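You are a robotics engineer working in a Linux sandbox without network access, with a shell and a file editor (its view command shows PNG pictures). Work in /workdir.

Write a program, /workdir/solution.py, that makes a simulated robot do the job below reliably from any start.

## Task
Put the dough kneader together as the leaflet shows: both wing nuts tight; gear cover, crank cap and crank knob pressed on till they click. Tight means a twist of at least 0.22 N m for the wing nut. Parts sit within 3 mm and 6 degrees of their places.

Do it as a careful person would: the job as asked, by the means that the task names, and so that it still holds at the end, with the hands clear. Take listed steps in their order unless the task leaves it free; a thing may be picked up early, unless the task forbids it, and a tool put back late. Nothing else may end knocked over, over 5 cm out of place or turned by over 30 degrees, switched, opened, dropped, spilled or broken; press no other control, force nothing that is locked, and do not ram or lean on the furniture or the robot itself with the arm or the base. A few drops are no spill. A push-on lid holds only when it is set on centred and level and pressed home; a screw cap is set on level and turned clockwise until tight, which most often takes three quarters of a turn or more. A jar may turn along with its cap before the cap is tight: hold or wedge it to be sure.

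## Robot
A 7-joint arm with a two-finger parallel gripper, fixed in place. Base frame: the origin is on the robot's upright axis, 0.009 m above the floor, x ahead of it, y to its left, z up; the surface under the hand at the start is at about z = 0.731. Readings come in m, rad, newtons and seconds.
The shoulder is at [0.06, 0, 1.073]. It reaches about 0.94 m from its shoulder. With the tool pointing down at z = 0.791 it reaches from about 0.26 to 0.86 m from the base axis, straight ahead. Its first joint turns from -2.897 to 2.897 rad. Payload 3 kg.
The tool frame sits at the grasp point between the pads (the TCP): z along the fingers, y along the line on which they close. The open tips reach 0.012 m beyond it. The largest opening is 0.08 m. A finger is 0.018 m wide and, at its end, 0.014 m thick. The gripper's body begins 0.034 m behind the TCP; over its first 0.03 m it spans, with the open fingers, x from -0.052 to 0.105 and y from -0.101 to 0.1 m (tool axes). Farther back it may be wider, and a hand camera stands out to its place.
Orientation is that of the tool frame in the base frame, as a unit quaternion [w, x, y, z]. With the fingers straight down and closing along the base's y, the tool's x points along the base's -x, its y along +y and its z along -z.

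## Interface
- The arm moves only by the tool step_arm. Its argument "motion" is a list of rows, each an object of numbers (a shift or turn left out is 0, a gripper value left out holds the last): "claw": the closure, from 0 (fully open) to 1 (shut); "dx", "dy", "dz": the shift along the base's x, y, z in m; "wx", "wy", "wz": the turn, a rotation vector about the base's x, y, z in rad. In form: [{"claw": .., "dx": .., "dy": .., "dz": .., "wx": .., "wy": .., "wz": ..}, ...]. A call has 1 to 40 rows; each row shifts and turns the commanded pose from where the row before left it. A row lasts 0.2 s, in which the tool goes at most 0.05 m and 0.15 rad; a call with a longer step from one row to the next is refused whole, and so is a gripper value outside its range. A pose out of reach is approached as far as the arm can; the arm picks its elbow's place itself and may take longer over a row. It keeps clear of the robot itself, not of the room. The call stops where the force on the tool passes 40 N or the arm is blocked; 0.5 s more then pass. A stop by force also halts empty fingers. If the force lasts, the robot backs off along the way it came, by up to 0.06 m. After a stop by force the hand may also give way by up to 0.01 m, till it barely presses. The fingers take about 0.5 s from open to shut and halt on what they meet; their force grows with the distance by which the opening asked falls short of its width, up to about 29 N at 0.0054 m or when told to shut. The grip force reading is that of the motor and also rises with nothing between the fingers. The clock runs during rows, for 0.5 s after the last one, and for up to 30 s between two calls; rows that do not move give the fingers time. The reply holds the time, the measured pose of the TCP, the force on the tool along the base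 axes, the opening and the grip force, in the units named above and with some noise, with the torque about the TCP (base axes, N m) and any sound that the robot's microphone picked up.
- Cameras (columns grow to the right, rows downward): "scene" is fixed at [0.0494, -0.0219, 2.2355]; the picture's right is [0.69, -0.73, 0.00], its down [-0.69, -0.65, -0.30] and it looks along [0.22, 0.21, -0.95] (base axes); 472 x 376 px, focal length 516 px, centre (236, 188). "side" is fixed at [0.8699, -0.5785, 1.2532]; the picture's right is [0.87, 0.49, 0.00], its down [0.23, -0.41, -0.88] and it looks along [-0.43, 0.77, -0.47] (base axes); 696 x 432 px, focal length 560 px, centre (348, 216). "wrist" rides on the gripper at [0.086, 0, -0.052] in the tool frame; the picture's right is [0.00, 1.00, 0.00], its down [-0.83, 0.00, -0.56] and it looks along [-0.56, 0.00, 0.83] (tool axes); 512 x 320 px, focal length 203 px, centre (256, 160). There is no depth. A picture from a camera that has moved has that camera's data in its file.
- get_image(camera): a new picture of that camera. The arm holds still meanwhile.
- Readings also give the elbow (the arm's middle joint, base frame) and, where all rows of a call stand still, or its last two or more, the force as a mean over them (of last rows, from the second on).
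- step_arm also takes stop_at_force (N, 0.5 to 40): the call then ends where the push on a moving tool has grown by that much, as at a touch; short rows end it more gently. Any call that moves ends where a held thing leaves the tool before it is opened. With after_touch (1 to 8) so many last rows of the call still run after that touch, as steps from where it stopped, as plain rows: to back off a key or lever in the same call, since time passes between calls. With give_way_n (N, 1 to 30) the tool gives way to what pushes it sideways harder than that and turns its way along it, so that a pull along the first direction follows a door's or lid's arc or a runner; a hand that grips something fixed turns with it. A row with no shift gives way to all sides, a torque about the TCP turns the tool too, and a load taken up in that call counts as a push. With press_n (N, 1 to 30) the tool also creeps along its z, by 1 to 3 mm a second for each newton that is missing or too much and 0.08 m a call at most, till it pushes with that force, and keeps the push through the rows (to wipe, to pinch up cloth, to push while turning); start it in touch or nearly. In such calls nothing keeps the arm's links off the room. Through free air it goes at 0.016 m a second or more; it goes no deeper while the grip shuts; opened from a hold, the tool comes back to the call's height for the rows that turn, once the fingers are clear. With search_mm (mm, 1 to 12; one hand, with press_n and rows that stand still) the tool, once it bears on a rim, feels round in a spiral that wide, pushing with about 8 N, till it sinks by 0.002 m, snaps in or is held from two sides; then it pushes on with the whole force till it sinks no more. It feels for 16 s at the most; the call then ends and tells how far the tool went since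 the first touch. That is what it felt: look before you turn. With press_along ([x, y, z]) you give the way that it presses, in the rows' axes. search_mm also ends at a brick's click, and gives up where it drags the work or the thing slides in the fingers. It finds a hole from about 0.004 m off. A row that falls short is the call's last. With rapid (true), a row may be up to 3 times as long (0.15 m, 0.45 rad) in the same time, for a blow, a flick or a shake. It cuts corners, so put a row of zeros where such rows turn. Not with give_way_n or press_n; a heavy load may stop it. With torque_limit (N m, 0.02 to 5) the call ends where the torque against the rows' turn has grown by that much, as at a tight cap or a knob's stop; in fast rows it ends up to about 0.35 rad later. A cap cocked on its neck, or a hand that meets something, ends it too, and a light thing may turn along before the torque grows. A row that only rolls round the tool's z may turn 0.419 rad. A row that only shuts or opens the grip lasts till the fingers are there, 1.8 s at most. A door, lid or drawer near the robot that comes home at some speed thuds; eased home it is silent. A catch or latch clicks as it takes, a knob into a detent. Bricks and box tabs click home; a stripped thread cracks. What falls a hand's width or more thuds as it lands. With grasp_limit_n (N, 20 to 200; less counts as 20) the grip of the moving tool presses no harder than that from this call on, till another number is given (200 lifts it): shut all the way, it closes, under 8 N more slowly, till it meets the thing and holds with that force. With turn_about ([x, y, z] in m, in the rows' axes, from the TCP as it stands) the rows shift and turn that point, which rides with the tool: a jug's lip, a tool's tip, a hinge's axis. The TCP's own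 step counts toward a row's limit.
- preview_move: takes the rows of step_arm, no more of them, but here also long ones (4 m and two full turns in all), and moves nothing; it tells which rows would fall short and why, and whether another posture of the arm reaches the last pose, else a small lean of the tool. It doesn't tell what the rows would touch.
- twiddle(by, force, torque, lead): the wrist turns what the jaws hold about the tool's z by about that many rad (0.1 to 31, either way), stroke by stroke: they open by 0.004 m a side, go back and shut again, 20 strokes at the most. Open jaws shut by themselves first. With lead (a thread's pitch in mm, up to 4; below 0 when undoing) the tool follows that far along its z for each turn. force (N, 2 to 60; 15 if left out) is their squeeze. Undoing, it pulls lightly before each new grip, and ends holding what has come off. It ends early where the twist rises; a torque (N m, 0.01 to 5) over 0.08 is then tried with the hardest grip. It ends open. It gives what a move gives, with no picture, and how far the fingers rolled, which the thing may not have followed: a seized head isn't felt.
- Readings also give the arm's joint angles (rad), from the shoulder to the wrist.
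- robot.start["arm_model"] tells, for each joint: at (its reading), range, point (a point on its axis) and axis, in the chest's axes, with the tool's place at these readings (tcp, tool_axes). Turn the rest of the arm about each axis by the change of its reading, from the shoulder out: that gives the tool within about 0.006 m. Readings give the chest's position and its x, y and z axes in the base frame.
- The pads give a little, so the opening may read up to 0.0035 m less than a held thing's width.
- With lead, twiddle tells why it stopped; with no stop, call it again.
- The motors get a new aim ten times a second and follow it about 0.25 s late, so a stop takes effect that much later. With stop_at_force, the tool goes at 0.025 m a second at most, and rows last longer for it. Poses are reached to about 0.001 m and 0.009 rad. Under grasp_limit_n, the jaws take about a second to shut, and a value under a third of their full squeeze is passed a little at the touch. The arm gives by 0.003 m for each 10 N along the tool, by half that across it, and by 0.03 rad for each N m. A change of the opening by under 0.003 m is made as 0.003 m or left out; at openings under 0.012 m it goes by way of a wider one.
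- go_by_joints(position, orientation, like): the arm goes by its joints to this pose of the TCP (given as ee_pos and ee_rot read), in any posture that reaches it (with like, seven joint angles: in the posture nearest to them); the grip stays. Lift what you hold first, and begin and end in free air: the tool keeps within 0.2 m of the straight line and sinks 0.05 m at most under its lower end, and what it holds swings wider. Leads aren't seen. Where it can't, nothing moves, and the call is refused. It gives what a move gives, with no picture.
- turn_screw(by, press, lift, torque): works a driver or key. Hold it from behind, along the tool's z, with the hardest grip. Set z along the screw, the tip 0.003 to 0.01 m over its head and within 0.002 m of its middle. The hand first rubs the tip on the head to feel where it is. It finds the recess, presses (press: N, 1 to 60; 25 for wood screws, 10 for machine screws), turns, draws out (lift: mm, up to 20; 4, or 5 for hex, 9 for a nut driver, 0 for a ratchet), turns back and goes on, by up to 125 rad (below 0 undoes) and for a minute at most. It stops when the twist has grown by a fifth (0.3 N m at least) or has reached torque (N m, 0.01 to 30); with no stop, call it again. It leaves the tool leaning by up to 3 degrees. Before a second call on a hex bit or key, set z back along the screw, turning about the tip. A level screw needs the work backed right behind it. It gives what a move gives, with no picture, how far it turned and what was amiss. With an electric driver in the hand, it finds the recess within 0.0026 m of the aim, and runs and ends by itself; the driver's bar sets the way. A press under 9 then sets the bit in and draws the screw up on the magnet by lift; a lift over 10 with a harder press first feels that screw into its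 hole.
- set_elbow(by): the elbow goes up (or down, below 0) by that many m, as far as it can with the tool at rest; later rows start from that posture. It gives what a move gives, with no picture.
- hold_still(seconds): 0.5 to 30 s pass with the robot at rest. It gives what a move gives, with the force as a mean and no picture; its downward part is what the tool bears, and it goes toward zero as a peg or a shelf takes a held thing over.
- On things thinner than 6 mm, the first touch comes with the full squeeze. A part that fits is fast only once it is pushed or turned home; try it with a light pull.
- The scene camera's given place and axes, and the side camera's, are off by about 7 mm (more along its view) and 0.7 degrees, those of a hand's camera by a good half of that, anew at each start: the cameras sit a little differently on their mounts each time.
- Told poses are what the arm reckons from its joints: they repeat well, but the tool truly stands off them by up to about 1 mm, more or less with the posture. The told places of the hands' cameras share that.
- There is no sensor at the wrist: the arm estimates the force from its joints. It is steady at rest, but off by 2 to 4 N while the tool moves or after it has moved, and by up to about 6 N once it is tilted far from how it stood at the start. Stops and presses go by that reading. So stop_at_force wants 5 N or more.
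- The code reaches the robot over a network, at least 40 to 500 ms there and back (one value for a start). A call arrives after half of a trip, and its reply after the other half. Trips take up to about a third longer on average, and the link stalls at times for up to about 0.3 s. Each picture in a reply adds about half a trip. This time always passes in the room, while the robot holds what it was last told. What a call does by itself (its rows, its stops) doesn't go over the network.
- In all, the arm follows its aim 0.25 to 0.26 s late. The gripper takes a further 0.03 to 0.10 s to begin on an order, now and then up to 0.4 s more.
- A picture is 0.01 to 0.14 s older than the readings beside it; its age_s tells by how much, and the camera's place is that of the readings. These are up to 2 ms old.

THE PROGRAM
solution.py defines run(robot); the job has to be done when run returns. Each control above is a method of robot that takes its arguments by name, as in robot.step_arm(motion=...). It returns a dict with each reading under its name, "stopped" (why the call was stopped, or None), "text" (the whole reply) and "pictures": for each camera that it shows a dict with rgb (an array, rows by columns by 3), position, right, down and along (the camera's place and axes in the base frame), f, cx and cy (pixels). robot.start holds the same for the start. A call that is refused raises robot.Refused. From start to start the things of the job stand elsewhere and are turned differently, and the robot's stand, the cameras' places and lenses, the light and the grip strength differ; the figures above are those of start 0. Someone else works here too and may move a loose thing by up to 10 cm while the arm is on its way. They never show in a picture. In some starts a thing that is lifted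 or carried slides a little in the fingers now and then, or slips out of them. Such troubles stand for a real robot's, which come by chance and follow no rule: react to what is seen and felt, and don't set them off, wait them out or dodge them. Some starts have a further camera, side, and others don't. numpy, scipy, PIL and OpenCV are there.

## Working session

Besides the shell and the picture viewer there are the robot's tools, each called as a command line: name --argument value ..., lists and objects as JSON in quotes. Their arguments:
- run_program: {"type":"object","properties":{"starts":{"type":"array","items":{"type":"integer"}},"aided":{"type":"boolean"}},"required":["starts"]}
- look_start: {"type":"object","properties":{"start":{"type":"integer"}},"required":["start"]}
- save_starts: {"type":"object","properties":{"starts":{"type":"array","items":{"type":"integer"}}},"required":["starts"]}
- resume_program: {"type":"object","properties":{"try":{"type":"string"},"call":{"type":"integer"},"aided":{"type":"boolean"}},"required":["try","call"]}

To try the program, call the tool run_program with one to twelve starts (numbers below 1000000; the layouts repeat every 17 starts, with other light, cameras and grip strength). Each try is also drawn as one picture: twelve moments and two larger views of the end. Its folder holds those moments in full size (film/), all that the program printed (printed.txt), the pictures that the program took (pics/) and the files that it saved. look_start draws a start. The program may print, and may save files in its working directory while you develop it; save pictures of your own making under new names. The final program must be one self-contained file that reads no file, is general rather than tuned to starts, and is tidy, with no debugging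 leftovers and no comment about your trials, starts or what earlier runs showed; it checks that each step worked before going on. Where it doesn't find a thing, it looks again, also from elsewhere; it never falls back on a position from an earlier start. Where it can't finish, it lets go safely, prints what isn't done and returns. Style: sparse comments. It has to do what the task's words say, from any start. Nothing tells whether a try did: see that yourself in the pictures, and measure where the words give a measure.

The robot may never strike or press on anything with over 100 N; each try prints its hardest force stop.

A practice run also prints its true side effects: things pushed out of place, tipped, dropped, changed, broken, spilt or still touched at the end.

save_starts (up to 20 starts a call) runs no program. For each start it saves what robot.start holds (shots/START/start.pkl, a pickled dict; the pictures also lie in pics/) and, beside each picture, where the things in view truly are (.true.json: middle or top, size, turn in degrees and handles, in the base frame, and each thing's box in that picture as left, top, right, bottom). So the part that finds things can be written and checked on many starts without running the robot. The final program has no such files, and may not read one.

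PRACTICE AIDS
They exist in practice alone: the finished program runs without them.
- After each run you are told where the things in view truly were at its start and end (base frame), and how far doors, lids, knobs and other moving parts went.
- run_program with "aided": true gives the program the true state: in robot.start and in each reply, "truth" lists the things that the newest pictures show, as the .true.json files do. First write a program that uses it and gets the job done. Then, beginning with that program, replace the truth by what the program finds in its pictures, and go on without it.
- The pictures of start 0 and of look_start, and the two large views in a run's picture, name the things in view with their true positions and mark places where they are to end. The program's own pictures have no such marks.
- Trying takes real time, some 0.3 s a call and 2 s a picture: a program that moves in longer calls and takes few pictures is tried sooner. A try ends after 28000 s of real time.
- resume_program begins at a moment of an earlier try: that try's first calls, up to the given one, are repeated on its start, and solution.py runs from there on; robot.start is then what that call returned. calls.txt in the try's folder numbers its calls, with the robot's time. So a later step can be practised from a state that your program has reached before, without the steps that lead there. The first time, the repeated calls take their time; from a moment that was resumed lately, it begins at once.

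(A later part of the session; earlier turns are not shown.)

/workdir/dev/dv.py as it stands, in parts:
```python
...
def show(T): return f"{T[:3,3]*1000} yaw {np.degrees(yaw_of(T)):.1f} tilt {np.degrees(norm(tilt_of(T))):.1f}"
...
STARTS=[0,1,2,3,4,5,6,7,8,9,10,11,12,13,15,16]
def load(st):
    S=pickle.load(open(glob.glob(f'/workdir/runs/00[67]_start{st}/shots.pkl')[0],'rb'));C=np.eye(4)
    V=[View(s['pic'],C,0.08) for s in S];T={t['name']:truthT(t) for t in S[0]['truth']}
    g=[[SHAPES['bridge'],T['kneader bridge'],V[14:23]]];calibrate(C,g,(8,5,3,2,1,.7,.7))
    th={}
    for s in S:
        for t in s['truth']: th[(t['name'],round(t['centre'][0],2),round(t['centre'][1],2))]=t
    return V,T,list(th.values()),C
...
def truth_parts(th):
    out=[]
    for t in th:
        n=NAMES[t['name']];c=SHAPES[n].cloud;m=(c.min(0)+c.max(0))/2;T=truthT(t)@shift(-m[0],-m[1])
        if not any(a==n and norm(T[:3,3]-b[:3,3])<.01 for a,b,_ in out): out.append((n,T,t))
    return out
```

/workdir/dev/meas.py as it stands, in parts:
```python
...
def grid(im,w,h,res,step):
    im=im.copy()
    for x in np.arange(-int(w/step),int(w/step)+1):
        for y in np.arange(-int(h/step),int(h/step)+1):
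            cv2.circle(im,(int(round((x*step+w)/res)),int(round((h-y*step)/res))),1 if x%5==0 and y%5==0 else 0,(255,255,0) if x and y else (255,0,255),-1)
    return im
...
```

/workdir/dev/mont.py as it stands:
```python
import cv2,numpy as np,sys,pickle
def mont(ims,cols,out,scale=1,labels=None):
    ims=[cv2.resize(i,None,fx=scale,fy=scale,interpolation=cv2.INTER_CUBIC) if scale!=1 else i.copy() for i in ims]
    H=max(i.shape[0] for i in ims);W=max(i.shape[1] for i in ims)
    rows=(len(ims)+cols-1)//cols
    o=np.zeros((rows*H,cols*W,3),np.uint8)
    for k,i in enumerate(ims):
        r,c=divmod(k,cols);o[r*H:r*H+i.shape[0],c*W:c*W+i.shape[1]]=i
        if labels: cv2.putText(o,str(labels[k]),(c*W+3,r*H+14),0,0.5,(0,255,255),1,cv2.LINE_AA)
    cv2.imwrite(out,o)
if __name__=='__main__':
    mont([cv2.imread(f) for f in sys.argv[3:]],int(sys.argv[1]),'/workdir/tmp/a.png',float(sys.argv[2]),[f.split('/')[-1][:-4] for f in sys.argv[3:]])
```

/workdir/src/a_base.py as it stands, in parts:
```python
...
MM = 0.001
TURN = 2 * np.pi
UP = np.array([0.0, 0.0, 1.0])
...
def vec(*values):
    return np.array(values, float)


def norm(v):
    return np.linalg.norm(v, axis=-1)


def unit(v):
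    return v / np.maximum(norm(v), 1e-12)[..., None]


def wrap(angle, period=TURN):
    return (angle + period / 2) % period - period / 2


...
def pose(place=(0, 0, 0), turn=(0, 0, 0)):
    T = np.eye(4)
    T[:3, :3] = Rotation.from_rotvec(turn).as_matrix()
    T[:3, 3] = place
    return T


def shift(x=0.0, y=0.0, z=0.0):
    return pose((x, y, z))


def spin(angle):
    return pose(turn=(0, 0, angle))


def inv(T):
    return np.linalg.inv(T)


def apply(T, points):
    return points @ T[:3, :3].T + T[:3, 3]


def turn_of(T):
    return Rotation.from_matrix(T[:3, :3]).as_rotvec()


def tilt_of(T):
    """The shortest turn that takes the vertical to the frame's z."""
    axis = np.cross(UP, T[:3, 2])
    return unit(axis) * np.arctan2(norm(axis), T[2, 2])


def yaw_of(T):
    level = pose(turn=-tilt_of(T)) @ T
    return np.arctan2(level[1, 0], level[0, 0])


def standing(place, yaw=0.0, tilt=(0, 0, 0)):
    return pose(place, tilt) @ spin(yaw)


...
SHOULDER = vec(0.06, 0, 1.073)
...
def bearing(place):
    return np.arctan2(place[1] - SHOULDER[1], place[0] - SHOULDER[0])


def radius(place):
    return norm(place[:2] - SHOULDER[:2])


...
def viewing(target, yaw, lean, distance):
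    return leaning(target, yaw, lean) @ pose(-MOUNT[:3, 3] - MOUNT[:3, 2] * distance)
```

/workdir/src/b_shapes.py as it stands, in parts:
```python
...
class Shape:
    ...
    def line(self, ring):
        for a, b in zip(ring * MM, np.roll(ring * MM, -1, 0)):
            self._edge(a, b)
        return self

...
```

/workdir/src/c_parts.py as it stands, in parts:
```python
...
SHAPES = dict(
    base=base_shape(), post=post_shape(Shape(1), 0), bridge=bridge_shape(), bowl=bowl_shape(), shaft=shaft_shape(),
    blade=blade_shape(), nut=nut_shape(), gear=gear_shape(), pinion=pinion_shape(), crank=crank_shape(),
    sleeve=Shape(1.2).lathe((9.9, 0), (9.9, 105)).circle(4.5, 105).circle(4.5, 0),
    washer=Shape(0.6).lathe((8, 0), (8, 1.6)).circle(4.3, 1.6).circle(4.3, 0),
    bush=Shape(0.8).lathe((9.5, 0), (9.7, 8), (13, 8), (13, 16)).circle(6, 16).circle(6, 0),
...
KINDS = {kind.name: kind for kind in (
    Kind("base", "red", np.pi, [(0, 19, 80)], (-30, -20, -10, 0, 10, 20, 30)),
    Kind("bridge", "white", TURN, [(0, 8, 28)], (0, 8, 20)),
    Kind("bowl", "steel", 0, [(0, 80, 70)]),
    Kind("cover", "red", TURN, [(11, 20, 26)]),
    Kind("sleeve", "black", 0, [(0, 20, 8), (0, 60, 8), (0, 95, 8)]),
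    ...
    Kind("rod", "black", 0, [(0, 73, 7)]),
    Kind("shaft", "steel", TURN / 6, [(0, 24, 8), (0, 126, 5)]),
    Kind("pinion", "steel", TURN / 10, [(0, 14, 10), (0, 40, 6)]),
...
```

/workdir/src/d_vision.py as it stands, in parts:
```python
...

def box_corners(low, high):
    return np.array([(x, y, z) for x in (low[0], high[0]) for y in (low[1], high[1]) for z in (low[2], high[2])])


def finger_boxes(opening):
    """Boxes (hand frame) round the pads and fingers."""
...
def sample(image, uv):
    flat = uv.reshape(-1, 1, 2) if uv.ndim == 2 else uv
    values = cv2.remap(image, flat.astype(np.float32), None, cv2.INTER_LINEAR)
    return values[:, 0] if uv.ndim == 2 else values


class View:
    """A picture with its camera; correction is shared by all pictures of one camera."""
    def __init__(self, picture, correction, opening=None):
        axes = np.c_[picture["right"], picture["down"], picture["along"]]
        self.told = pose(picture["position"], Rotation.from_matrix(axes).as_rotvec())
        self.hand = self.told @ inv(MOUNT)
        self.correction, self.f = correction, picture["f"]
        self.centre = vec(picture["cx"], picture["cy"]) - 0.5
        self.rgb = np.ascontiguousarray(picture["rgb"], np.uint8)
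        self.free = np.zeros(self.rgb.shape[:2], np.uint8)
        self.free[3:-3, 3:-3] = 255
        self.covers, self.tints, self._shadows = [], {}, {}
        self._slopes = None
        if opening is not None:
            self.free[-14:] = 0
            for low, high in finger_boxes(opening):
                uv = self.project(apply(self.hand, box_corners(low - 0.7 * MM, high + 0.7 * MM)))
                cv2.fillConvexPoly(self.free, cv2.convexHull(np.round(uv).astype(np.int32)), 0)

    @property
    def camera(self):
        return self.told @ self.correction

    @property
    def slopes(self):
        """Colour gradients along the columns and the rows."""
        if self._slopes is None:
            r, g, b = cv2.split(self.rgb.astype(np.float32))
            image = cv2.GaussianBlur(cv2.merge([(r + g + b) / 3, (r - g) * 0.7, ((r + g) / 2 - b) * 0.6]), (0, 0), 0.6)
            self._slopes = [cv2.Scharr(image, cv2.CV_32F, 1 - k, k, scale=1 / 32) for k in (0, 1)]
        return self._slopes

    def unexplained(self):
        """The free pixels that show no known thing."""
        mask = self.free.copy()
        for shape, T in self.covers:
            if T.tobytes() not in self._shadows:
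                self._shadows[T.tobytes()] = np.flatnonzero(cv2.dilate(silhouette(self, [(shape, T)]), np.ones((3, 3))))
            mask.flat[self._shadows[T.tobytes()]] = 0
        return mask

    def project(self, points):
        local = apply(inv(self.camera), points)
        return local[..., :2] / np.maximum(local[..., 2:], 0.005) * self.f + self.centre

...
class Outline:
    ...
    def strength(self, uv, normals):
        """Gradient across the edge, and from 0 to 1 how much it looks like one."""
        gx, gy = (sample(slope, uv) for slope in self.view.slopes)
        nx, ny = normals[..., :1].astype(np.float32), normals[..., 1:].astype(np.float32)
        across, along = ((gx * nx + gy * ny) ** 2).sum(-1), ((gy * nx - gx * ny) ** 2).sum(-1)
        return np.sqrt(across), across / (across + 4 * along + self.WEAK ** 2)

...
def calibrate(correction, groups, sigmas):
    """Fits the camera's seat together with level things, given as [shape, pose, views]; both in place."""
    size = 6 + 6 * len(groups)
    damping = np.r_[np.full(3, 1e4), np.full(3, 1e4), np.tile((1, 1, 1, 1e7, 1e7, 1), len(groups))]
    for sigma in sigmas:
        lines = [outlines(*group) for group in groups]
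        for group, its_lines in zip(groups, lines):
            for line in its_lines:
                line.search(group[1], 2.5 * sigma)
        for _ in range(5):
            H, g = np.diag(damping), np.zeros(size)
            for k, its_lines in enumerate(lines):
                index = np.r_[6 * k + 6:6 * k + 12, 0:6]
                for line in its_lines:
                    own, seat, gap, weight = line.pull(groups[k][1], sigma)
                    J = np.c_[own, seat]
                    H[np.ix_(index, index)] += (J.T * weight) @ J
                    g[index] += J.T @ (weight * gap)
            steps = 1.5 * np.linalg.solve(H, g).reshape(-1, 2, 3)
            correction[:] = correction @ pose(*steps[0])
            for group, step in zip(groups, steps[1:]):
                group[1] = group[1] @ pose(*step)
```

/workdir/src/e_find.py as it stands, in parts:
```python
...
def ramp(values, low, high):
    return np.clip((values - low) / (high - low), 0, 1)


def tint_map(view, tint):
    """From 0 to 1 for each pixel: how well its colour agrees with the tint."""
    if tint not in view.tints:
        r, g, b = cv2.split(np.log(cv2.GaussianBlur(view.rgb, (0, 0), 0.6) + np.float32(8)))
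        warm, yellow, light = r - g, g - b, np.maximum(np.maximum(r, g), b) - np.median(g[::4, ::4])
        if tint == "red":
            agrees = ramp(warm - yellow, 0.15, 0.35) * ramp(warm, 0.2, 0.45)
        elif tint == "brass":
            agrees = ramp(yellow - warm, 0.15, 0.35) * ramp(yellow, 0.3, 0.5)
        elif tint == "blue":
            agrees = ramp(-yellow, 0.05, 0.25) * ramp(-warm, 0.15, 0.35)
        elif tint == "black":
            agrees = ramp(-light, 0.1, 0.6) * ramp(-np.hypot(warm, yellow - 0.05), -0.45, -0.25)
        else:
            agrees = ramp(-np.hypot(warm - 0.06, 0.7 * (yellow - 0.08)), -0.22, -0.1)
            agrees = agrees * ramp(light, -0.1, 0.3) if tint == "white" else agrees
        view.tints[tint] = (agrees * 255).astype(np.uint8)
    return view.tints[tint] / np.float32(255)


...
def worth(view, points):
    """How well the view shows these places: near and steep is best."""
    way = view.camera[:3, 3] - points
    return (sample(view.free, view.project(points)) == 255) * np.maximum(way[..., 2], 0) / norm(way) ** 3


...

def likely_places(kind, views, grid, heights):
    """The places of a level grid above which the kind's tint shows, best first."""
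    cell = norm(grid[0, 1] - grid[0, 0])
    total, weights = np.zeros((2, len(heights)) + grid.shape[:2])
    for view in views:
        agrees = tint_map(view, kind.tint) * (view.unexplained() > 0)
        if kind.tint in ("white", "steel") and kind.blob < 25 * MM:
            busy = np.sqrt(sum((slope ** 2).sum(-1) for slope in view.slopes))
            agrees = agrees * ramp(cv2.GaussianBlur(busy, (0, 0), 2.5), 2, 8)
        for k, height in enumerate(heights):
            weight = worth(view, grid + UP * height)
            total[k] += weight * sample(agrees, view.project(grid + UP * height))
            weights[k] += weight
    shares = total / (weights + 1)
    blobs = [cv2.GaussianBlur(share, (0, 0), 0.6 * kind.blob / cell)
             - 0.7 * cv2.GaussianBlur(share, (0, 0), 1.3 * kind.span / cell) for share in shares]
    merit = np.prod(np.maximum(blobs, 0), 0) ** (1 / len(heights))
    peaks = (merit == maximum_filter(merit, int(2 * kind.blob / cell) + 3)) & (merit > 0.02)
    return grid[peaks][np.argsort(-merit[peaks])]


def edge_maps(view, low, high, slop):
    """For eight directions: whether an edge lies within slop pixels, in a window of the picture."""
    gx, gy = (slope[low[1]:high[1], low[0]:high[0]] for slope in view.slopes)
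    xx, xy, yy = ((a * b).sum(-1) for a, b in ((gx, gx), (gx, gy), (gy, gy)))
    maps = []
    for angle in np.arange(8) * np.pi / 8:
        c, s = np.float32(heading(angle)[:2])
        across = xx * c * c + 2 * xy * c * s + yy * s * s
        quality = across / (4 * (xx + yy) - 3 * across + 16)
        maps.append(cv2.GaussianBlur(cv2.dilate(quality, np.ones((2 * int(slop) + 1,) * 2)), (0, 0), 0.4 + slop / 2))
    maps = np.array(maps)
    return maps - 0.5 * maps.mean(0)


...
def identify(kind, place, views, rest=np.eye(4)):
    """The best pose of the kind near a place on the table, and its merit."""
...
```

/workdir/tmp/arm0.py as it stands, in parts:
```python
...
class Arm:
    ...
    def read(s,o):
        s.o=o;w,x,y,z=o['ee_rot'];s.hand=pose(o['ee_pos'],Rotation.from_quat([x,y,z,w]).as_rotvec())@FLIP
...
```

```bash
cd /workdir && python3 - <<'EOF'
s=open('src/e_find.py').read()
a=s.index('        elif tint == "black":');b=s.index('        view.tints[tint] =')
s=s[:a]+'''        elif tint == "black":
            agrees = ramp(-light, -0.3, 0.5) * ramp(-np.hypot(warm - 0.06, yellow - 0.06) - 0.2 * light, -0.24, -0.1)
        elif tint == "edgy":
            agrees = ramp(cv2.GaussianBlur(np.sqrt(sum((slope ** 2).sum(-1) for slope in view.slopes)).clip(0, 20), (0, 0), 2.2), 2, 8)
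        else:
            agrees = ramp(-np.hypot(warm - 0.06, 0.7 * (yellow - 0.08)), -0.22, -0.1)
            agrees = agrees * ramp(light, -0.3, 0.2) if tint == "white" else 0.3 + 0.7 * agrees
'''+s[b:]
a=s.index('def likely_places');b=s.index('def edge_maps')
s=s[:a]+'''def likely_places(kind, views, grid, heights):
    """The places of a level grid above which the kind's tint shows in all views, best first."""
    cell = norm(grid[0, 1] - grid[0, 0])
    total, weights = np.zeros((2, len(heights)) + grid.shape[:2])
    for view in views:
        agrees, unexplained = tint_map(view, kind.tint), view.unexplained()
        if kind.tint in ("white", "steel", "black") and kind.blob < 25 * MM:
            agrees = agrees * tint_map(view, "edgy")
        for k, height in enumerate(heights):
            uv = view.project(grid + UP * height)
            known = sample(unexplained, uv) < 128
            weight = worth(view, grid + UP * height) * np.where(known, 0.2, 1)
            share = cv2.GaussianBlur(sample(agrees, uv) * ~known, (0, 0), 0.5 * kind.blob / cell)
            total[k] += weight * np.sqrt(share)
            weights[k] += weight
    shares = (total / (weights + 3)) ** 2
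    blobs = [share - cv2.GaussianBlur(share, (0, 0), 1.5 * kind.span / cell) for share in shares]
    merit = np.prod(np.maximum(blobs, 0), 0) ** (1 / len(heights))
    peaks = (merit == maximum_filter(merit, int(2 * kind.blob / cell) + 3)) & (merit > 0.02)
    peaks &= norm(grid[..., :2] - SHOULDER[:2]) < 0.97
    return grid[peaks][np.argsort(-merit[peaks])]


'''+s[b:]
open('src/e_find.py','w').write(s)
s=open('src/c_parts.py').read()
s=s.replace('[(0, 24, 8), (0, 126, 5)]','[(0, 22, 8), (0, 60, 5), (0, 95, 5), (0, 126, 5)]')
open('src/c_parts.py','w').write(s)
EOF
cat > tmp/e5.py <<'EOF'
import sys;sys.path.insert(0,'/workdir/dev')
from dv import *
cv2.setNumThreads(1)
def one(st):
    out={};V,T,th,C=load(st);B=T['kneader base'];V=V[:14];TP=truth_parts(th)+[('cap',T['brass bush']@shift(-.056),0),('knob',T['brass bush']@shift(-.116),0)]
    x,y=np.meshgrid(np.arange(-.62,.66,.003),np.arange(.42,-.24,-.003));G=apply(B,np.dstack([x,y,x*0])).astype(np.float32)
    cov=[(SHAPES['base'],B)]
    for v in V: v.covers=cov
    for n,k in list(KINDS.items())[1:]:
        P=likely_places(k,V,G,k.spots[:,2]+(k.floors.max() if n in('washer','bridge') else .005))
        s=[]
        for m,Y,_ in TP:
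            if m==n:
                d=norm((P-apply(Y,k.middle))[:,:2]);i=np.flatnonzero(d<max(.012,k.span*.6))
                s.append(f'{i[0]}({d[i[0]]*1000:.0f})' if len(i) else '--');cov.append((k.shape,Y))
        if n=='cover' and not s: cov.append((k.shape,identify(k,P[0],V)[0]))
        out[n]=','.join(s)
    return out
from multiprocessing import Pool
R=Pool(2).map(one,STARTS)
for n in R[0]: print(f'{n:8}',*[f'{r[n]:6}' for r in R])
EOF
time python3 tmp/e5.py
```

```text
bridge   2(34)  2(70)  0(81)  0(78)  1(47)  1(44)  1(51)  1(48)  1(52)  1(37)  1(82)  0(38)  0(79)  0(77)  0(39)  0(82) 
bowl     0(9)   0(15)  0(24)  0(22)  0(23)  0(6)   0(25)  0(10)  0(11)  0(16)  0(4)   0(5)   0(26)  0(28)  0(28)  0(13) 
cover                                                                                        0(17)                      
sleeve   1(9),0(6) 1(9),0(7) 1(10),0(9) 0(10),1(8) 0(6),1(7) 1(8),0(8) 0(5),1(7) 1(9),0(6) 1(8),0(8) 0(6),1(8) 1(10),0(8) 1(9),0(6) 0(6),2(7) 0(6),1(7) 0(8),1(10) 2(9),0(5)
dripper  0(4)   0(4)   --     0(3)   0(3)   0(6)   0(5)   0(10)  0(4)   0(1)   0(1)   0(6)   0(7)   0(8)   0(8)   0(7)  
gear     0(7)   0(5)   0(3)   0(1)   0(1)   0(6)   0(13)  0(3)   0(8)   0(10)  0(9)   0(4)   0(7)   0(2)   0(5)   0(7)  
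blade    0(2)   0(3)   0(10)  0(9)   0(3)   0(3)   0(5)   0(4)   0(4)   0(3)   0(5)   0(6)   0(8)   0(6)   0(4)   0(10) 
crank    0(22)  2(23)  1(22)  2(23)  1(20)  1(22)  0(21)  0(17)  1(20)  0(23)  1(20)  0(21)  1(21)  0(24)  0(24)  1(24) 
knob     0(11)  1(7)   0(9)   0(10)  0(8)   0(8)   0(8)   0(6)   0(9)   0(10)  1(11)  0(9)   0(9)   0(7)   0(8)   1(10) 
bush     0(3)   0(2)   0(3)   0(1)   0(2)   0(2)   1(2)   0(4)   0(2)   0(2)   0(4)   0(2)   0(1)   0(5)   0(4)   0(3)  
cap      0(4)   0(2)   0(5)   0(4)   0(4)   0(5)   0(5)   0(2)   0(5)   0(3)   0(4)   0(6)   0(5)   0(2)   0(6)   0(7)  
nut      0(5)   1(2)   0(3)   1(2)   0(2),1(1) 1(1)   1(8)   1(3)   0(3)   0(2),1(2) 0(2)   5(11)  0(2),1(2) 1(1)   0(1)   0(2)  
rod      0(6)   1(5)   0(4)   0(6)   0(5)   0(5)   0(5)   0(4)   0(3)   0(4)   0(6)   0(3)   1(3)   0(5)   0(5)   0(5)  
shaft    1(5)   11(6)  12(3)  10(4)  0(4)   2(2)   15(7)  10(4)  9(4)   1(4)   8(3)   8(3)   18(5)  9(8)   4(2)   5(3)  
pinion   0(3)   0(4)   7(12)  0(5)   0(5)   0(2)   0(6)   0(9)   10(1)  0(3)   0(3)   0(2)   0(5)   0(9)   0(1)   0(5)  
washer   0(3),1(5) 0(1),1(1) 0(2),1(3) 1(2),0(3) 0(2),1(3) 0(2),1(4) 0(4),1(3) 0(5),1(3) 0(3),1(2) 1(4),0(4) 0(0),1(3) 0(2),1(3) 2(5),1(4) 0(1),1(2) 1(4),0(4) 0(4),1(3)
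real	0m32.122s
user	1m2.402s
sys	0m0.853s
```

run_program --starts '[4,14]' --aided true

```text
start 4: the program ran to its end; ended at 108 s after 55 calls; force stops 0; side effects: none; picture: runs/008_start4/film.png
truly, at the start (base frame, m): kneader base middle [0.506, 0.173, 0.818], turned -59.0 degrees; kneader bowl middle [0.349, 0.558, 0.8], turned -122.0 degrees; drive shaft middle [0.382, 0.343, 0.82], turned -57.0 degrees; dough blade middle [0.227, 0.413, 0.78], turned -141.0 degrees; pillar sleeve middle [0.491, 0.414, 0.807], turned -57.0 degrees; pillar sleeve middle [0.436, 0.379, 0.807], turned -57.0 degrees; kneader bridge middle [0.71, -0.153, 0.781], turned 33.0 degrees; post washer middle [0.5, -0.069, 0.763], turned -57.0 degrees; post washer middle [0.53, -0.115, 0.763], turned -57.0 degrees; brass bush middle [0.664, -0.099, 0.763], turned -57.0 degrees; large gear middle [0.559, -0.06, 0.764], turned 55.0 degrees; steel pinion middle [0.428, -0.032, 0.775], turned -106.0 degrees; kneader crank middle [0.665, 0.008, 0.768], turned -57.0 degrees; breaker rod middle [0.254, 0.338, 0.795], turned -57.0 degrees; water dripper middle [0.38, 0.075, 0.769], turned 105.0 degrees; wing nut middle [0.623, -0.13, 0.764], turned -19.0 degrees
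truly, at the end (base frame, m): kneader base middle [0.506, 0.173, 0.818], turned -59.0 degrees; kneader bowl middle [0.349, 0.558, 0.8], turned -122.0 degrees; drive shaft middle [0.382, 0.343, 0.82], turned -57.0 degrees; dough blade middle [0.227, 0.413, 0.78], turned -141.0 degrees; pillar sleeve middle [0.491, 0.414, 0.807], turned -57.0 degrees; pillar sleeve middle [0.436, 0.379, 0.807], turned -57.0 degrees; kneader bridge middle [0.71, -0.153, 0.781], turned 33.0 degrees; post washer middle [0.5, -0.069, 0.763], turned -57.0 degrees; post washer middle [0.53, -0.115, 0.763], turned -57.0 degrees; brass bush middle [0.664, -0.099, 0.763], turned -57.0 degrees; large gear middle [0.559, -0.06, 0.764], turned 55.0 degrees; steel pinion middle [0.428, -0.032, 0.775], turned -106.0 degrees; kneader crank middle [0.665, 0.008, 0.768], turned -57.0 degrees; breaker rod middle [0.254, 0.338, 0.795], turned -57.0 degrees; water dripper middle [0.38, 0.075, 0.769], turned 105.0 degrees; wing nut middle [0.623, -0.13, 0.764], turned -19.0 degrees

start 14: the program ran to its end; ended at 105 s after 55 calls; force stops 0; side effects: none; picture: runs/008_start14/film.png
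truly, at the start (base frame, m): kneader base middle [0.242, 0.408, 0.802], turned -30.0 degrees; kneader bowl middle [-0.009, 0.661, 0.784], turned -32.0 degrees; drive shaft middle [0.07, 0.524, 0.804], turned -32.0 degrees; dough blade middle [-0.183, 0.519, 0.764], turned -140.0 degrees; pillar sleeve middle [0.139, 0.634, 0.791], turned -32.0 degrees; pillar sleeve middle [0.104, 0.579, 0.791], turned -32.0 degrees; kneader bridge middle [0.578, 0.214, 0.765], turned 58.0 degrees; post washer middle [0.352, 0.201, 0.748], turned -32.0 degrees; post washer middle [0.399, 0.172, 0.748], turned -32.0 degrees; brass bush middle [0.513, 0.243, 0.747], turned -32.0 degrees; large gear middle [0.662, 0.187, 0.74], turned 59.0 degrees; steel pinion middle [0.458, 0.158, 0.767], turned -122.0 degrees; kneader crank middle [0.469, 0.341, 0.752], turned -32.0 degrees; breaker rod middle [-0.043, 0.465, 0.779], turned -32.0 degrees; water dripper middle [0.102, 0.306, 0.753], turned -74.0 degrees; wing nut middle [0.228, 0.265, 0.74], turned 139.0 degrees
truly, at the end (base frame, m): kneader base middle [0.242, 0.408, 0.802], turned -30.0 degrees; kneader bowl middle [-0.009, 0.661, 0.784], turned -32.0 degrees; drive shaft middle [0.07, 0.524, 0.804], turned -32.0 degrees; dough blade middle [-0.183, 0.519, 0.764], turned -140.0 degrees; pillar sleeve middle [0.139, 0.634, 0.791], turned -32.0 degrees; pillar sleeve middle [0.104, 0.579, 0.791], turned -32.0 degrees; kneader bridge middle [0.578, 0.214, 0.765], turned 58.0 degrees; post washer middle [0.352, 0.201, 0.748], turned -32.0 degrees; post washer middle [0.399, 0.172, 0.748], turned -32.0 degrees; brass bush middle [0.513, 0.243, 0.747], turned -32.0 degrees; large gear middle [0.662, 0.187, 0.74], turned 59.0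 degrees; steel pinion middle [0.458, 0.158, 0.767], turned -122.0 degrees; kneader crank middle [0.469, 0.341, 0.752], turned -32.0 degrees; breaker rod middle [-0.043, 0.465, 0.779], turned -32.0 degrees; water dripper middle [0.102, 0.306, 0.753], turned -74.0 degrees; wing nut middle [0.228, 0.265, 0.74], turned 139.0 degrees
```

```bash
cd /workdir && for s in 4 14; do head -23 runs/008_start$s/log.txt; grep -E "VmHWM|THREAD|Threads" runs/008_start$s/log.txt; done; head -30 runs/008_start4/texts.txt; tail -3 runs/008_start4/calls.txt
```

```text
base [506.24 173.85 737.24] yaw -56.9 tilt [-0.  0.] 0.70
bridge [ 715.22 -150.41  773.17] yaw 35.4 tilt [-0.3  0.1] 0.66
bowl [350.53 558.17 740.35] yaw -7.9 tilt [ 3.3 -3.5] 0.70
cover [711.63  67.72 741.1 ] yaw -52.3 tilt [4.1 1.7] 0.59
sleeve [427.89 372.1  743.32] yaw 15.1 tilt [0.7 0.7] 0.76
sleeve [427.27 372.88 742.84] yaw -2.6 tilt [1.  0.8] 0.79
dripper [383.68  72.97 737.54] yaw -23.7 tilt [ 0.9 -0.9] 0.76
gear [562.8  759.45 751.29] yaw 11.0 tilt [0.5 1.5] 0.94
blade [233.3  418.92 735.06] yaw 102.0 tilt [0.1 0.6] 0.66
crank [657.97  30.84 729.35] yaw -54.6 tilt [0.1 3.8] 0.63
knob [662.9  532.47 742.86] yaw 0.1 tilt [ 3.  -2.3] 0.55
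bush [663.05 -99.8  739.04] yaw -5.5 tilt [-1.   0.3] 0.58
cap [731.95  90.49 748.16] yaw -0.0 tilt [-0.8  0.6] 0.66
nut [812.35 405.85 738.98] yaw 38.8 tilt [ 1.3 -0. ] 0.63
nut [892.37 300.93 744.57] yaw 2.3 tilt [-1.5 -2.1] 0.62
rod [251.29 335.14 741.1 ] yaw -2.8 tilt [ 2.9 -3.8] 0.59
shaft [373.15 346.95 742.  ] yaw -6.1 tilt [0.3 0.6] 0.71
pinion [583.29 589.75 756.53] yaw 40.3 tilt [ 0.3 -0.1] 0.88
washer [649.87  37.77 757.44] yaw -0.2 tilt [-1.  -0.6] 0.58
washer [ 612.25 -240.08  755.73] yaw -0.1 tilt [-0.1  0.3] 0.54
== state survey call 55 t 107.6 cpu 66
[-5.22 -0.03  9.19] [ -5.52   5.1  -38.03] 2 True Name:	python3.13
Umask:	0022
VmHWM:	  274460 kB
Threads:	2
 {'OPENBLAS_NUM_THREADS': '1', 'OMP_NUM_THREADS': '1'}
base [242.23 407.26 731.  ] yaw -29.9 tilt [-0.  0.] 0.69
bridge [578.32 213.49 750.53] yaw 58.3 tilt [-0.1 -0. ] 0.85
bowl [ -7.43 662.27 740.22] yaw -4.9 tilt [ 1.1 -1.4] 0.99
cover [495.36 413.25 738.27] yaw -31.5 tilt [ 1.3 -0.9] 1.00
sleeve [103.96 578.85 738.27] yaw -6.4 tilt [0.1 0.5] 0.94
sleeve [137.39 633.86 738.15] yaw -12.2 tilt [0.  0.8] 1.05
dripper [102.13 305.24 731.57] yaw 21.4 tilt [-0.6  0.2] 1.07
gear [662.02 186.09 730.89] yaw -6.5 tilt [-0.2 -0.2] 0.96
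blade [-171.85  520.84  739.21] yaw 101.3 tilt [-0.2 -0.2] 1.03
crank [444.09 357.33 739.27] yaw -31.9 tilt [ 4.5 -4.3] 0.96
knob [411.54 305.22 742.21] yaw 35.0 tilt [-0.2  0.4] 0.97
bush [513.44 242.25 738.52] yaw -9.0 tilt [ 2.4 -0.3] 0.97
cap [462.79 274.15 738.41] yaw -10.4 tilt [ 1.3 -2.7] 1.02
nut [228.13 264.66 730.54] yaw 139.1 tilt [1.1 1.5] 0.94
nut [616.26 502.76 730.58] yaw 158.1 tilt [ 1.2 -0. ] 1.01
rod [-37.05 464.05 738.82] yaw -14.5 tilt [-0.3 -4.1] 0.82
shaft [ 69.87 522.86 739.19] yaw 24.1 tilt [-0.3 -0.3] 0.94
pinion [280.95 784.43 740.64] yaw 12.5 tilt [-3.9 -2.8] 0.89
washer [352.74 200.59 747.03] yaw 6.5 tilt [0.5 0.1] 0.95
washer [399.43 171.31 746.59] yaw -0.5 tilt [-1.2 -1.3] 0.97
== state survey call 55 t 104.9 cpu 25
[-4.58  0.43 -1.81] [-0.95 -2.33  0.41] 2 True Name:	python3.13
Umask:	0022
VmHWM:	  273668 kB
Threads:	2
 {'OPENBLAS_NUM_THREADS': '1', 'OMP_NUM_THREADS': '1'}
# 1 step_arm {'motion': 7, 'rapid': True} 
 t: 2.1
ee_pos: [0.4382, 0.2372, 1.0018]
ee_rot: [-0.087, 0.515, 0.851, 0.052]
ft_force: [-2.5, 0.7, 0.5]
mean force: [-1.89, 0.93, 0.46]
ft_torque: [-0.22, -0.31, -0.13]
grip_width: 0.08
grasp_force: 0.1
joint angles: [0.419, -0.208, 0.08, 2.498, 0.29, 0.871, 1.396]
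elbow: [0.0711, 0.012, 1.3992]
joints allow a turn about the tool's z of: [0.698, -5.934]
chest position: [-0.0, 0.0, 1.073]
chest axes: [[1.0, 0.0, 0.0], [0.0, 1.0, 0.0], [0.0, 0.0, 1.0]]
# 2 get_image {'camera': 'wrist'} 
 taken
# 3 step_arm {'motion': 8, 'rapid': True} 
 t: 4.8
ee_pos: [0.4351, 0.1628, 1.0066]
ee_rot: [-0.146, -0.203, 0.968, -0.029]
ft_force: [-1.1, 0.9, 0.1]
mean force: [-1.03, 0.6, 0.19]
ft_torque: [-0.2, 0.02, -0.13]
grip_width: 0.08
grasp_force: 0.1
joint angles: [0.449, -0.162, -0.038, 2.384, -0.005, 1.218, 0.0]
elbow: [0.0891, 0.0099, 1.3979]
joints allow a turn about the tool's z of: [2.094, -3.665]
chest position: [-0.0, 0.0, 1.073]
chest axes: [[1.0, 0.0, 0.0], [0.0, 1.0, 0.0], [0.0, 0.0, 1.0]]
53 75.4 s step_arm
54 75.7 s get_image
55 107.6 s step_arm
```

```bash
cd /workdir && ls runs/008_start4/pics | head -8; cat runs/008_start4/pics/001_wrist.json | tr -d ' \n'; cat >> dev/dv.py <<'EOF'
import json
cv2.setNumThreads(1)
def pic(f):
    j=json.load(open(f[:-4]+'.json'));j['rgb']=cv2.imread(f)[:,:,::-1];return j
def pics(run): return sorted(glob.glob(f'/workdir/runs/{run}/pics/*_wrist.png'))
EOF
python3 dev/mont.py 3 1 runs/008_start4/pics/00[0-5]_wrist.png
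```

```text
000_scene.json
000_scene.png
000_side.json
000_side.png
000_wrist.json
000_wrist.png
002_wrist.json
002_wrist.pngcat: runs/008_start4/pics/001_wrist.json: No such file or directory
```

View /workdir/tmp/a.png

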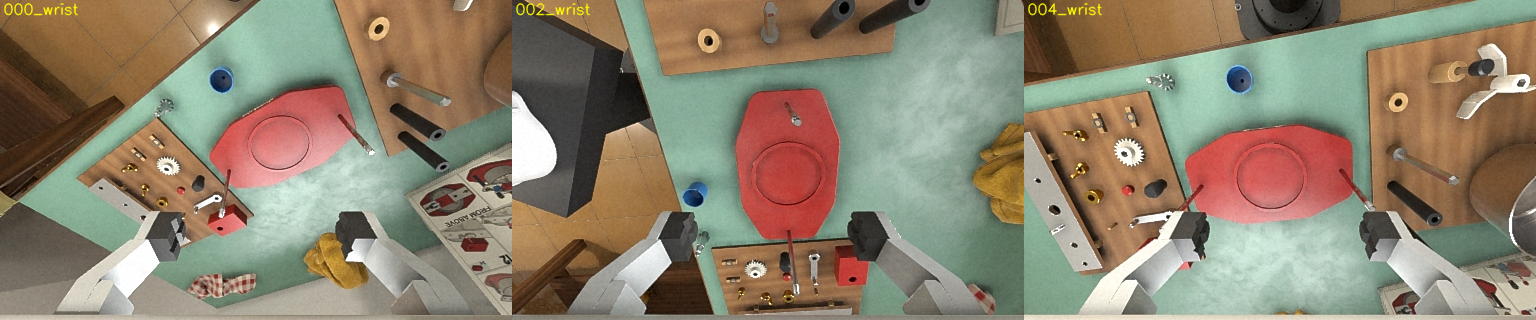

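```bash
cd /workdir && python3 - <<'EOF'
s=open('src/d_vision.py').read()
s=s.replace('''    damping = np.r_[np.full(3, 1e4), np.full(3, 1e4), np.tile((1, 1, 1, 1e7, 1e7, 1), len(groups))]
    for sigma in sigmas:
''','''    for sigma in sigmas:
        prior = sigma ** 2 * np.r_[np.full(3, 2e5), np.full(3, 1e5), np.tile((1, 1, 1, 1e9, 1e9, 1), len(groups))]
''').replace('''            H, g = np.diag(damping), np.zeros(size)
''','''            H, g = np.diag(prior), np.zeros(size)
            g[:6] = -prior[:6] * np.r_[correction[:3, 3], turn_of(correction)]
''')
a=s.index('    @property\n    def slopes');b=s.index('    def unexplained')
s=s[:a]+s[b:]
s=s.replace('''        self._slopes = None
''','''        r, g, b = cv2.split(self.rgb.astype(np.float32))
        image = cv2.GaussianBlur(cv2.merge([(r + g + b) / 3, (r - g) * 0.7, ((r + g) / 2 - b) * 0.6]), (0, 0), 0.6)
        self.slopes = [cv2.Scharr(image, cv2.CV_32F, 1 - k, k).astype(np.int16) for k in (0, 1)]
''')
s=s.replace("(sample(slope, uv) for slope in self.view.slopes)","(sample(slope, uv) * SLOPE_UNIT for slope in self.view.slopes)")
s=s.replace('''def box_corners(''','''SLOPE_UNIT = np.float32(1 / 32)


def box_corners(''')
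open('src/d_vision.py','w').write(s)
s=open('src/e_find.py').read()
s=s.replace("sum((slope ** 2).sum(-1) for slope in view.slopes)","sum(((slope * SLOPE_UNIT) ** 2).sum(-1) for slope in view.slopes)").replace("low[0]:high[0]] for slope","low[0]:high[0]] * SLOPE_UNIT for slope")
open('src/e_find.py','w').write(s)
EOF
cat runs/008_start4/pics/002_wrist.json | tr -d ' \n'; echo
cat > tmp/e6.py <<'EOF'
import sys;sys.path.insert(0,'/workdir/dev')
from dv import *
for run,B,R in (('008_start4',standing((.506,.173,.747),np.radians(-59)),standing((.71,-.153,.767),np.radians(33))),('008_start14',standing((.242,.408,.731),np.radians(-30)),standing((.578,.214,.751),np.radians(58)))):
    C=np.eye(4);V=[View(pic(f),C,.08) for f in pics(run)[1:]]
    for name,g in (('base4',[[SHAPES['base'],B,V[:4]]]),('base18',[[SHAPES['base'],B,V[:18]]]),('bridge',[[SHAPES['bridge'],R,V[18:]]]),('both',[[SHAPES['base'],B,V],[SHAPES['bridge'],R,V]])):
        C[:]=np.eye(4);calibrate(C,g,(8,5,3,2,1,.7,.7));print(name,C[:3,3]*1000,turn_of(C)*1000,[show(x[1]) for x in g])
EOF
python3 tmp/e6.py
```

```text
{"position":[0.4052,0.3032,1.0719],"right":[0.8851,0.4654,-0.0029],"down":[0.4306,-0.8167,0.3841],"along":[0.1764,-0.3412,-0.9232],"f":203.3,"cx":256.0,"cy":160.0,"age_s":0.098}
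base4 [-3.8   2.92 -1.74] [-2.43 -4.95 -2.69] ['[506.07 172.13 744.62] yaw -59.3 tilt 0.0']
base18 [-3.04  2.43 -2.91] [-5.81 -7.25  2.09] ['[506.01 171.95 746.82] yaw -59.5 tilt 0.0']
bridge [-2.94  3.48 -3.27] [-2.96 -9.95  9.24] ['[ 709.63 -154.5   766.77] yaw 32.6 tilt 0.0']
both [-3.22  2.86 -3.26] [-5.33 -7.71  2.81] ['[506.27 171.8  747.16] yaw -59.5 tilt 0.0', '[ 709.73 -154.42  766.57] yaw 32.9 tilt 0.0']
base4 [-4.39 -0.36 -1.97] [-2.68 -3.31 -1.  ] ['[242.08 406.88 730.66] yaw -29.7 tilt 0.0']
base18 [-4.31  0.28 -1.73] [-1.11 -3.39  3.65] ['[242.46 407.22 730.92] yaw -30.0 tilt 0.0']
bridge [-4.56  0.41 -1.85] [-1.12 -2.47  0.63] ['[578.3  213.47 750.56] yaw 58.3 tilt 0.0']
both [-4.3   0.27 -1.79] [-1.39 -3.72  3.73] ['[242.55 407.22 730.97] yaw -30.0 tilt 0.0', '[578.29 213.45 750.44] yaw 58.1 tilt 0.0']
```

```bash
cd /workdir && python3 - <<'EOF'
s=open('src/f_arm.py').read()
s=s.replace('''def straight(''','''def wrist_of(T):
    """About where the forearm ends."""
    flange = apply(T, UP * 0.207)
    ahead = unit(flange - SHOULDER)
    return flange - 0.088 * unit(ahead - T[:3, 2] * (ahead @ T[:3, 2]))


def in_reach(T):
    return -1.8 < roll_of(T) < 3.35 and 0.22 < norm(wrist_of(T) - SHOULDER) < 0.712


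def hand_boxes(opening):
    body = [((-36, -102, 34), (36, 102, 110)), ((-106, -46, 34), (53, 46, 110)), ((-62, -62, 110), (62, 62, 300))]
    return np.r_[finger_boxes(opening), np.array(body) * MM]


def at_level(T, z):
    return shift(z=z - T[2, 3]) @ T


def straight(''')
s=s.replace('''    def jaws(''','''    def creep(self, T, steps=3, **options):
        """Goes to T in short calls and takes out the sideways error on the way."""
        lead = np.zeros(3)
        for goal in straight(self.aim, T, norm(T[:3, 3] - self.aim[:3, 3]) / steps + 1e-6):
            if not self.line(pose(lead) @ goal, 2 * MM, **options):
                return False
            lead += 0.7 * np.clip(goal[:3, 3] - self.hand[:3, 3], -2 * MM, 2 * MM) * (1, 1, 0)
        return True

    def jaws(''')
open('src/f_arm.py','w').write(s)
EOF
cat > src/g_bench.py <<'EOF'


# ---------------------------------------------------------------- the bench

class Thing:
    def __init__(self, kind, T, merit):
        self.kind, self.T, self.merit, self.fitted = kind, T, merit, False

    @property
    def middle(self):
        return apply(self.T, self.kind.middle)


def level_grid(frame, xs, ys, cell):
    x, y = np.meshgrid(np.arange(*xs, cell), np.arange(*ys, cell))
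    return apply(frame, np.dstack([x, y, 0 * x])).astype(np.float32)


def overview(place, height=0.3):
    r = radius(place)
    out = r - np.clip(r - 0.05, 0.25, 0.61)
    return viewing(place, bearing(place), np.arctan2(out, height) - 0.597, np.hypot(out, height))


SURVEY = ((0, .1), (-.2, .12), (-.42, .1), (-.48, -.1), (-.3, -.16), (-.12, -.16), (.06, -.16), (.24, -.16),
          (.45, -.15), (.52, .04), (.32, 0), (.16, .02), (.22, .27), (.42, .25))


class Bench:
    def __init__(self, robot):
        self.arm, self.things = Arm(robot), []
        self.held, self.hold = None, np.eye(4)

    def obstacles(self, *ignored):
        points = np.vstack([apply(thing.T, thing.kind.shape.cloud) for thing in self.things
                            if thing is not self.held and thing not in ignored])
        points = points[np.argsort(-points[:, 2])]
        cells = np.floor(points / (3 * MM, 3 * MM, 30 * MM)) @ (1e6, 1e2, 1)
        return points[np.unique(cells, return_index=True)[1]]

    def room(self, points, T, boxes):
        """The gap between the points and the hand at T."""
        local = apply(inv(T), points[norm(points[:, :2] - T[:2, 3]) < 0.3])
        low, high = boxes[:, 0].min(0) - 0.04, boxes[:, 1].max(0) + 0.04
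        local = local[((local > low) & (local < high)).all(1)]
        gaps = np.maximum(boxes[:, None, 0] - local, local - boxes[:, None, 1])
        return (norm(np.maximum(gaps, 0)) + np.minimum(gaps.max(2), 0)).min(initial=0.04)

    def look_from(self, T):
        self.arm.follow(swing(self.arm.aim, T, 0.08, 0.33) + [T] * 3, rapid=True)
        return self.arm.look()

    def travel(self, T, opening=None):
        """Goes up as far as need be, across and down to T."""
        arm, points = self.arm, self.obstacles()
        boxes = np.r_[hand_boxes(arm.width), finger_boxes(opening or arm.width)]
        if self.held:
            load = apply(self.hold, self.held.kind.shape.cloud)
            boxes = np.r_[boxes, [(load.min(0), load.max(0))]]
        for top in max(arm.aim[2, 3], T[2, 3]) + np.arange(0, 0.3, 0.02):
            ends = at_level(arm.aim, top), at_level(T, top)
            if all(self.room(points, hand, boxes) > 0.018 for hand in swing(*ends, 0.025, 0.2)):
                break
        stride, turn = (0.035, 0.14) if self.held else (0.06, 0.3)
        path = straight(arm.aim, ends[0], 0.035) + [ends[0]] + swing(*ends, stride, turn) + [ends[1]]
        arm.follow(path + straight(ends[1], T, 0.035) + [T] * 2, opening, rapid=not self.held)

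    def look(self, *but):
        view = self.arm.look()
        view.covers = [(thing.kind.shape, view.hand @ self.hold if thing is self.held else thing.T) for thing in self.things if thing not in but]
        return view

    def search(self, kind, views, grid, tries):
        for view in views:
            view.covers = [(thing.kind.shape, thing.T) for thing in self.things]
        best = Thing(kind, None, 0)
        for place in likely_places(kind, views, grid, kind.spots[:, 2] + kind.floors.mean())[:tries]:
            found = Thing(kind, *identify(kind, place, views))
            best = max(best, found, key=lambda thing: thing.merit)
            if best.merit > 0.88:
                break
        return best

    def survey(self):
        arm, kind = self.arm, KINDS["base"]
        views = [View(picture, np.eye(4), 0.08 if name == "wrist" else None)
                 for name, picture in arm.robot.start["pictures"].items()]
        grid = level_grid(shift(z=0.74), (-0.3, 0.95), (-0.9, 0.9), 0.01)
        place = likely_places(kind, views, grid, [0.02])[0]
        views = [self.look_from(viewing(place, bearing(place) + roll, lean, 0.36))
                 for roll, lean in ((-1.5, -0.1), (0, -0.2), (1.5, -0.1), (3, -0.3))]
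        base = self.base = self.search(kind, views, grid, 3)
        facing = bearing(place) - np.pi / 2
        base.T = standing(base.T[:3, 3], facing + wrap(yaw_of(base.T) - facing, np.pi))
        views += [self.look_from(overview(apply(base.T, vec(x, y, 0)))) for x, y in SURVEY]
        groups = [[kind.shape, base.T, views]]
        calibrate(arm.seat, groups, (8, 5, 3, 2, 1, 0.7, 0.7))
        base.T = groups[0][1]
        self.things.append(base)
        grid = level_grid(base.T, (-0.62, 0.66), (-0.26, 0.34), 3 * MM)
        for kind in list(KINDS.values())[1:]:
            for _ in range(2 if kind.name in ("sleeve", "nut", "washer") else 1):
                self.things.append(self.search(kind, views, grid, 20))
EOF
cat > src/h_handle.py <<'EOF'


# ---------------------------------------------------------------- handling

def grips_round(z, width, count=24, phase=0.0, x=0):
    return [(shift(x * MM, 0, z * MM) @ spin(phase + k * TURN / count), width * MM) for k in range(count)]


GRIPS = dict(
    bowl=[(spin(k * TURN / 24) @ pose((0, -82.5 * MM, 84 * MM), (0.16, 0, 0)) @ spin(half), 6 * MM)
          for k in range(24) for half in (0, np.pi)],
    shaft=grips_round(118, 10, 6, np.pi / 6), blade=grips_round(49, 22), sleeve=grips_round(98, 20),
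    bridge=grips_round(8, 58, 2), washer=grips_round(8, 16), nut=grips_round(14, 16, 2),
    bush=grips_round(21, 26), gear=grips_round(21.5, 22), pinion=grips_round(33, 15),
    cover=grips_round(24, 58, 2, x=10), dripper=grips_round(38, 35), rod=grips_round(78, 18),
    crank=grips_round(14.5, 22, 2), knob=grips_round(27, 26), cap=grips_round(14, 18))


class Handler(Bench):
    def strain(self, points, T, opening):
        """How awkward it is to have the hand at T."""
        if not in_reach(T):
            return 1e3
        gap = min(self.room(points, shift(z=z) @ T, hand_boxes(opening)) for z in (0, 0.06))
        return 30 * ramp(gap, 3 * MM, -3 * MM) + 3 * ramp(gap, 20 * MM, 0) ** 2 + 0.1 * (roll_of(T) - 0.5) ** 2

    def choose_grip(self, thing, goals):
        points, best = self.obstacles(thing), (np.inf,)
        for grip, width in GRIPS[thing.kind.name]:
            cost = self.strain(points, thing.T @ grip, min(width + 0.02, 0.08))
            if thing.kind.name == "washer":
                cost += 20 * abs((thing.T @ grip)[:3, 1] @ self.base.T[:3, 1])
            if cost < best[0] and thing.kind.period:
                cost += min(self.strain(points, goal @ grip, width + 0.01) for goal in goals)
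            if cost < best[0]:
                best = cost, grip, width
        return best[1:]

    def circle(self, place, yaw, *but, height=0.04):
        """Pictures from three sides of a place, the last with the hand at yaw."""
        points, views = self.obstacles(), []
        last = roll_of(standing(place, yaw))
        rolls = [np.clip(0.785 + wrap(last + k * TURN / 3 - 0.785), -1.6, 3.1) for k in (1, 2)]
        for roll in sorted(rolls, key=lambda roll: -abs(roll - last)) + [last]:
            for rise in np.arange(height, 0.3, 0.015):
                hand = standing(place + UP * rise, bearing(place) + roll)
                if self.room(points, hand, hand_boxes(0.08)) > 0.02:
                    break
            self.travel(hand, 0.08)
            views.append(self.look(*but))
        return views

    def pick(self, thing, goals):
        arm, kind = self.arm, thing.kind
        grip, width = self.choose_grip(thing, goals)
        top = vec(*thing.middle[:2], apply(thing.T, kind.shape.cloud)[:, 2].max())
        views = self.circle(top, yaw_of(thing.T @ grip), thing)
        before = thing.T
        thing.T, merit = fit(kind.shape, thing.T, views, (5, 5, 5, 3, 3, 10 if kind.period else 0), (5, 3, 2, 1.5, 1, 0.7))
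        log('closeup', kind.name, show(inv(before) @ thing.T), '|', show(inv(self.base.T) @ thing.T), '%.2f' % merit)
        if norm(tilt_of(thing.T)) < 0.05:
            thing.T, _ = fit(kind.shape, standing(thing.T[:3, 3], yaw_of(thing.T)), views, (2, 2, 2, 0, 0, 5 if kind.period else 0))
        hand = thing.T @ grip
        arm.line(shift(z=0.012) @ hand, 0.005, opening=min(width + 0.02, 0.08), stop_at_force=8)
        arm.creep(hand, 2, stop_at_force=8)
        arm.jaws(0)
        view = self.look(thing)
        self.held, self.hold = thing, inv(arm.hand) @ thing.T
        log(' closed', arm.width, arm.force, show(self.hold))
        self.in_hand(view)
        arm.line(shift(z=0.01) @ arm.aim, 0.004)
        arm.line(shift(z=0.04) @ arm.aim, 0.015)
        self.in_hand(self.look(thing))

    def in_hand(self, view):
        kind = self.held.kind
        for slack in ((3, 3, 3, 3, 3, 5 if kind.period else 0), (3, 3, 0, 0, 0, 5 if kind.period else 0)):
            T, merit = fit(kind.shape, view.hand @ self.hold, [view], slack, about=view.hand)
            log('   in hand', show(inv(view.hand) @ T @ inv(self.hold)), '%.2f' % merit, self.arm.width)

    def carry(self, goals, height):
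        points = self.obstacles()
        goal = min(goals, key=lambda goal: self.strain(points, goal @ inv(self.hold), self.arm.width + 0.01))
        self.travel(shift(z=height) @ goal @ inv(self.hold))
        self.in_hand(self.look(self.held))
        return goal

    def lower(self, goal, height, stride, force):
        arm = self.arm
        drop = (arm.hand @ self.hold)[2, 3] - goal[2, 3] - height
        done = arm.line(shift(z=-drop) @ arm.aim, stride, stop_at_force=force)
        log('  lower', done, show(inv(goal) @ arm.hand @ self.hold), arm.force, arm.stopped)
        return done

    def release(self, goal, extra=0.012):
        arm = self.arm
        arm.jaws(arm.width + extra)
        self.held.T, self.held.fitted, self.held = goal, True, None
        arm.line(shift(z=0.04) @ arm.aim, 0.012)
EOF
cat > tmp/r2.py <<'EOF'
def G(b,x,z,n=24,yaw=0): return [b.base.T@shift(x*MM,0,z*MM)@spin(yaw+k*TURN/n) for k in range(n)]
def nxt(b,name): return next(t for t in b.things if t.kind.name==name and not t.fitted)
def put(b,name,goals,entry,last=-1.5,rel=True):
    t=nxt(b,name);b.pick(t,goals);a=b.arm
    if name!='bowl': b.hold[1,3]=0
    g=b.carry(goals,(entry+12)*MM)
    a.creep(shift(z=(entry+2)*MM)@g@inv(b.hold));log('  crept',show(inv(g)@a.hand@b.hold),a.force)
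    ok=b.lower(g,max(entry-5,last)*MM,.001,6)
    if not ok and (a.hand@b.hold)[2,3]-g[2,3]>.003:
        a.follow([a.aim]*5,press_n=8,search_mm=4);log('  search',a.text.split('ee_pos')[0],show(inv(g)@a.hand@b.hold))
    if entry>15: b.lower(g,(last+6)*MM,.005,10)
    b.lower(g,last*MM,.001,6);a.look()
    if rel: b.release(g);check(b,t);save_state(b,name+str(sum(x.fitted for x in b.things)))
    return g
def check(b,t):
    v=b.look(t);T,m=fit(t.kind.shape,t.T,[v],(3,3,1,0,0,5 if t.kind.period else 0));log(' placed',show(inv(t.T)@T),'%.2f'%m)
def rebase(b):
    V=b.circle(apply(b.base.T,UP*.15),yaw_of(b.base.T)+1.57,b.base);T,m=fit(SHAPES['base'],b.base.T,V,(3,3,3,0,0,2));log('base',show(inv(b.base.T)@T),m)
    D=T@inv(b.base.T)
    for t in b.things:
        if t.fitted or t is b.base: t.T=D@t.T
def post(b,x):
    P=b.base.T@shift(x*MM);V=b.circle(apply(P,UP*.143),yaw_of(b.base.T)+1.57,b.base);T,m=fit(SHAPES['post'],P,V,(3,3,3,0,0,0));log('post',x,show(inv(P)@T),m);return T@shift(z=P[2,3]-T[2,3])
EOF
cat > tmp/r3.py <<'EOF'
def run(robot):
    b=Handler(Spy(robot));b.survey()
    for t in b.things: log(t.kind.name,show(t.T),'%.2f'%t.merit)
    save_state(b,'survey');rebase(b)
    put(b,'bowl',G(b,0,19),5)
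    put(b,'shaft',G(b,0,27,6),13.5)
    put(b,'blade',G(b,0,30.5,6),106,42)
    for x in (-120,120):
        P=post(b,x);put(b,'sleeve',[P@shift(z=.019)@spin(k*TURN/24) for k in range(24)],123.6)
    rebase(b)
    put(b,'bridge',G(b,0,124,1),18.6)
EOF
./build.sh tmp/r2.py tmp/r3.py
```

```text
1029 solution.py
```

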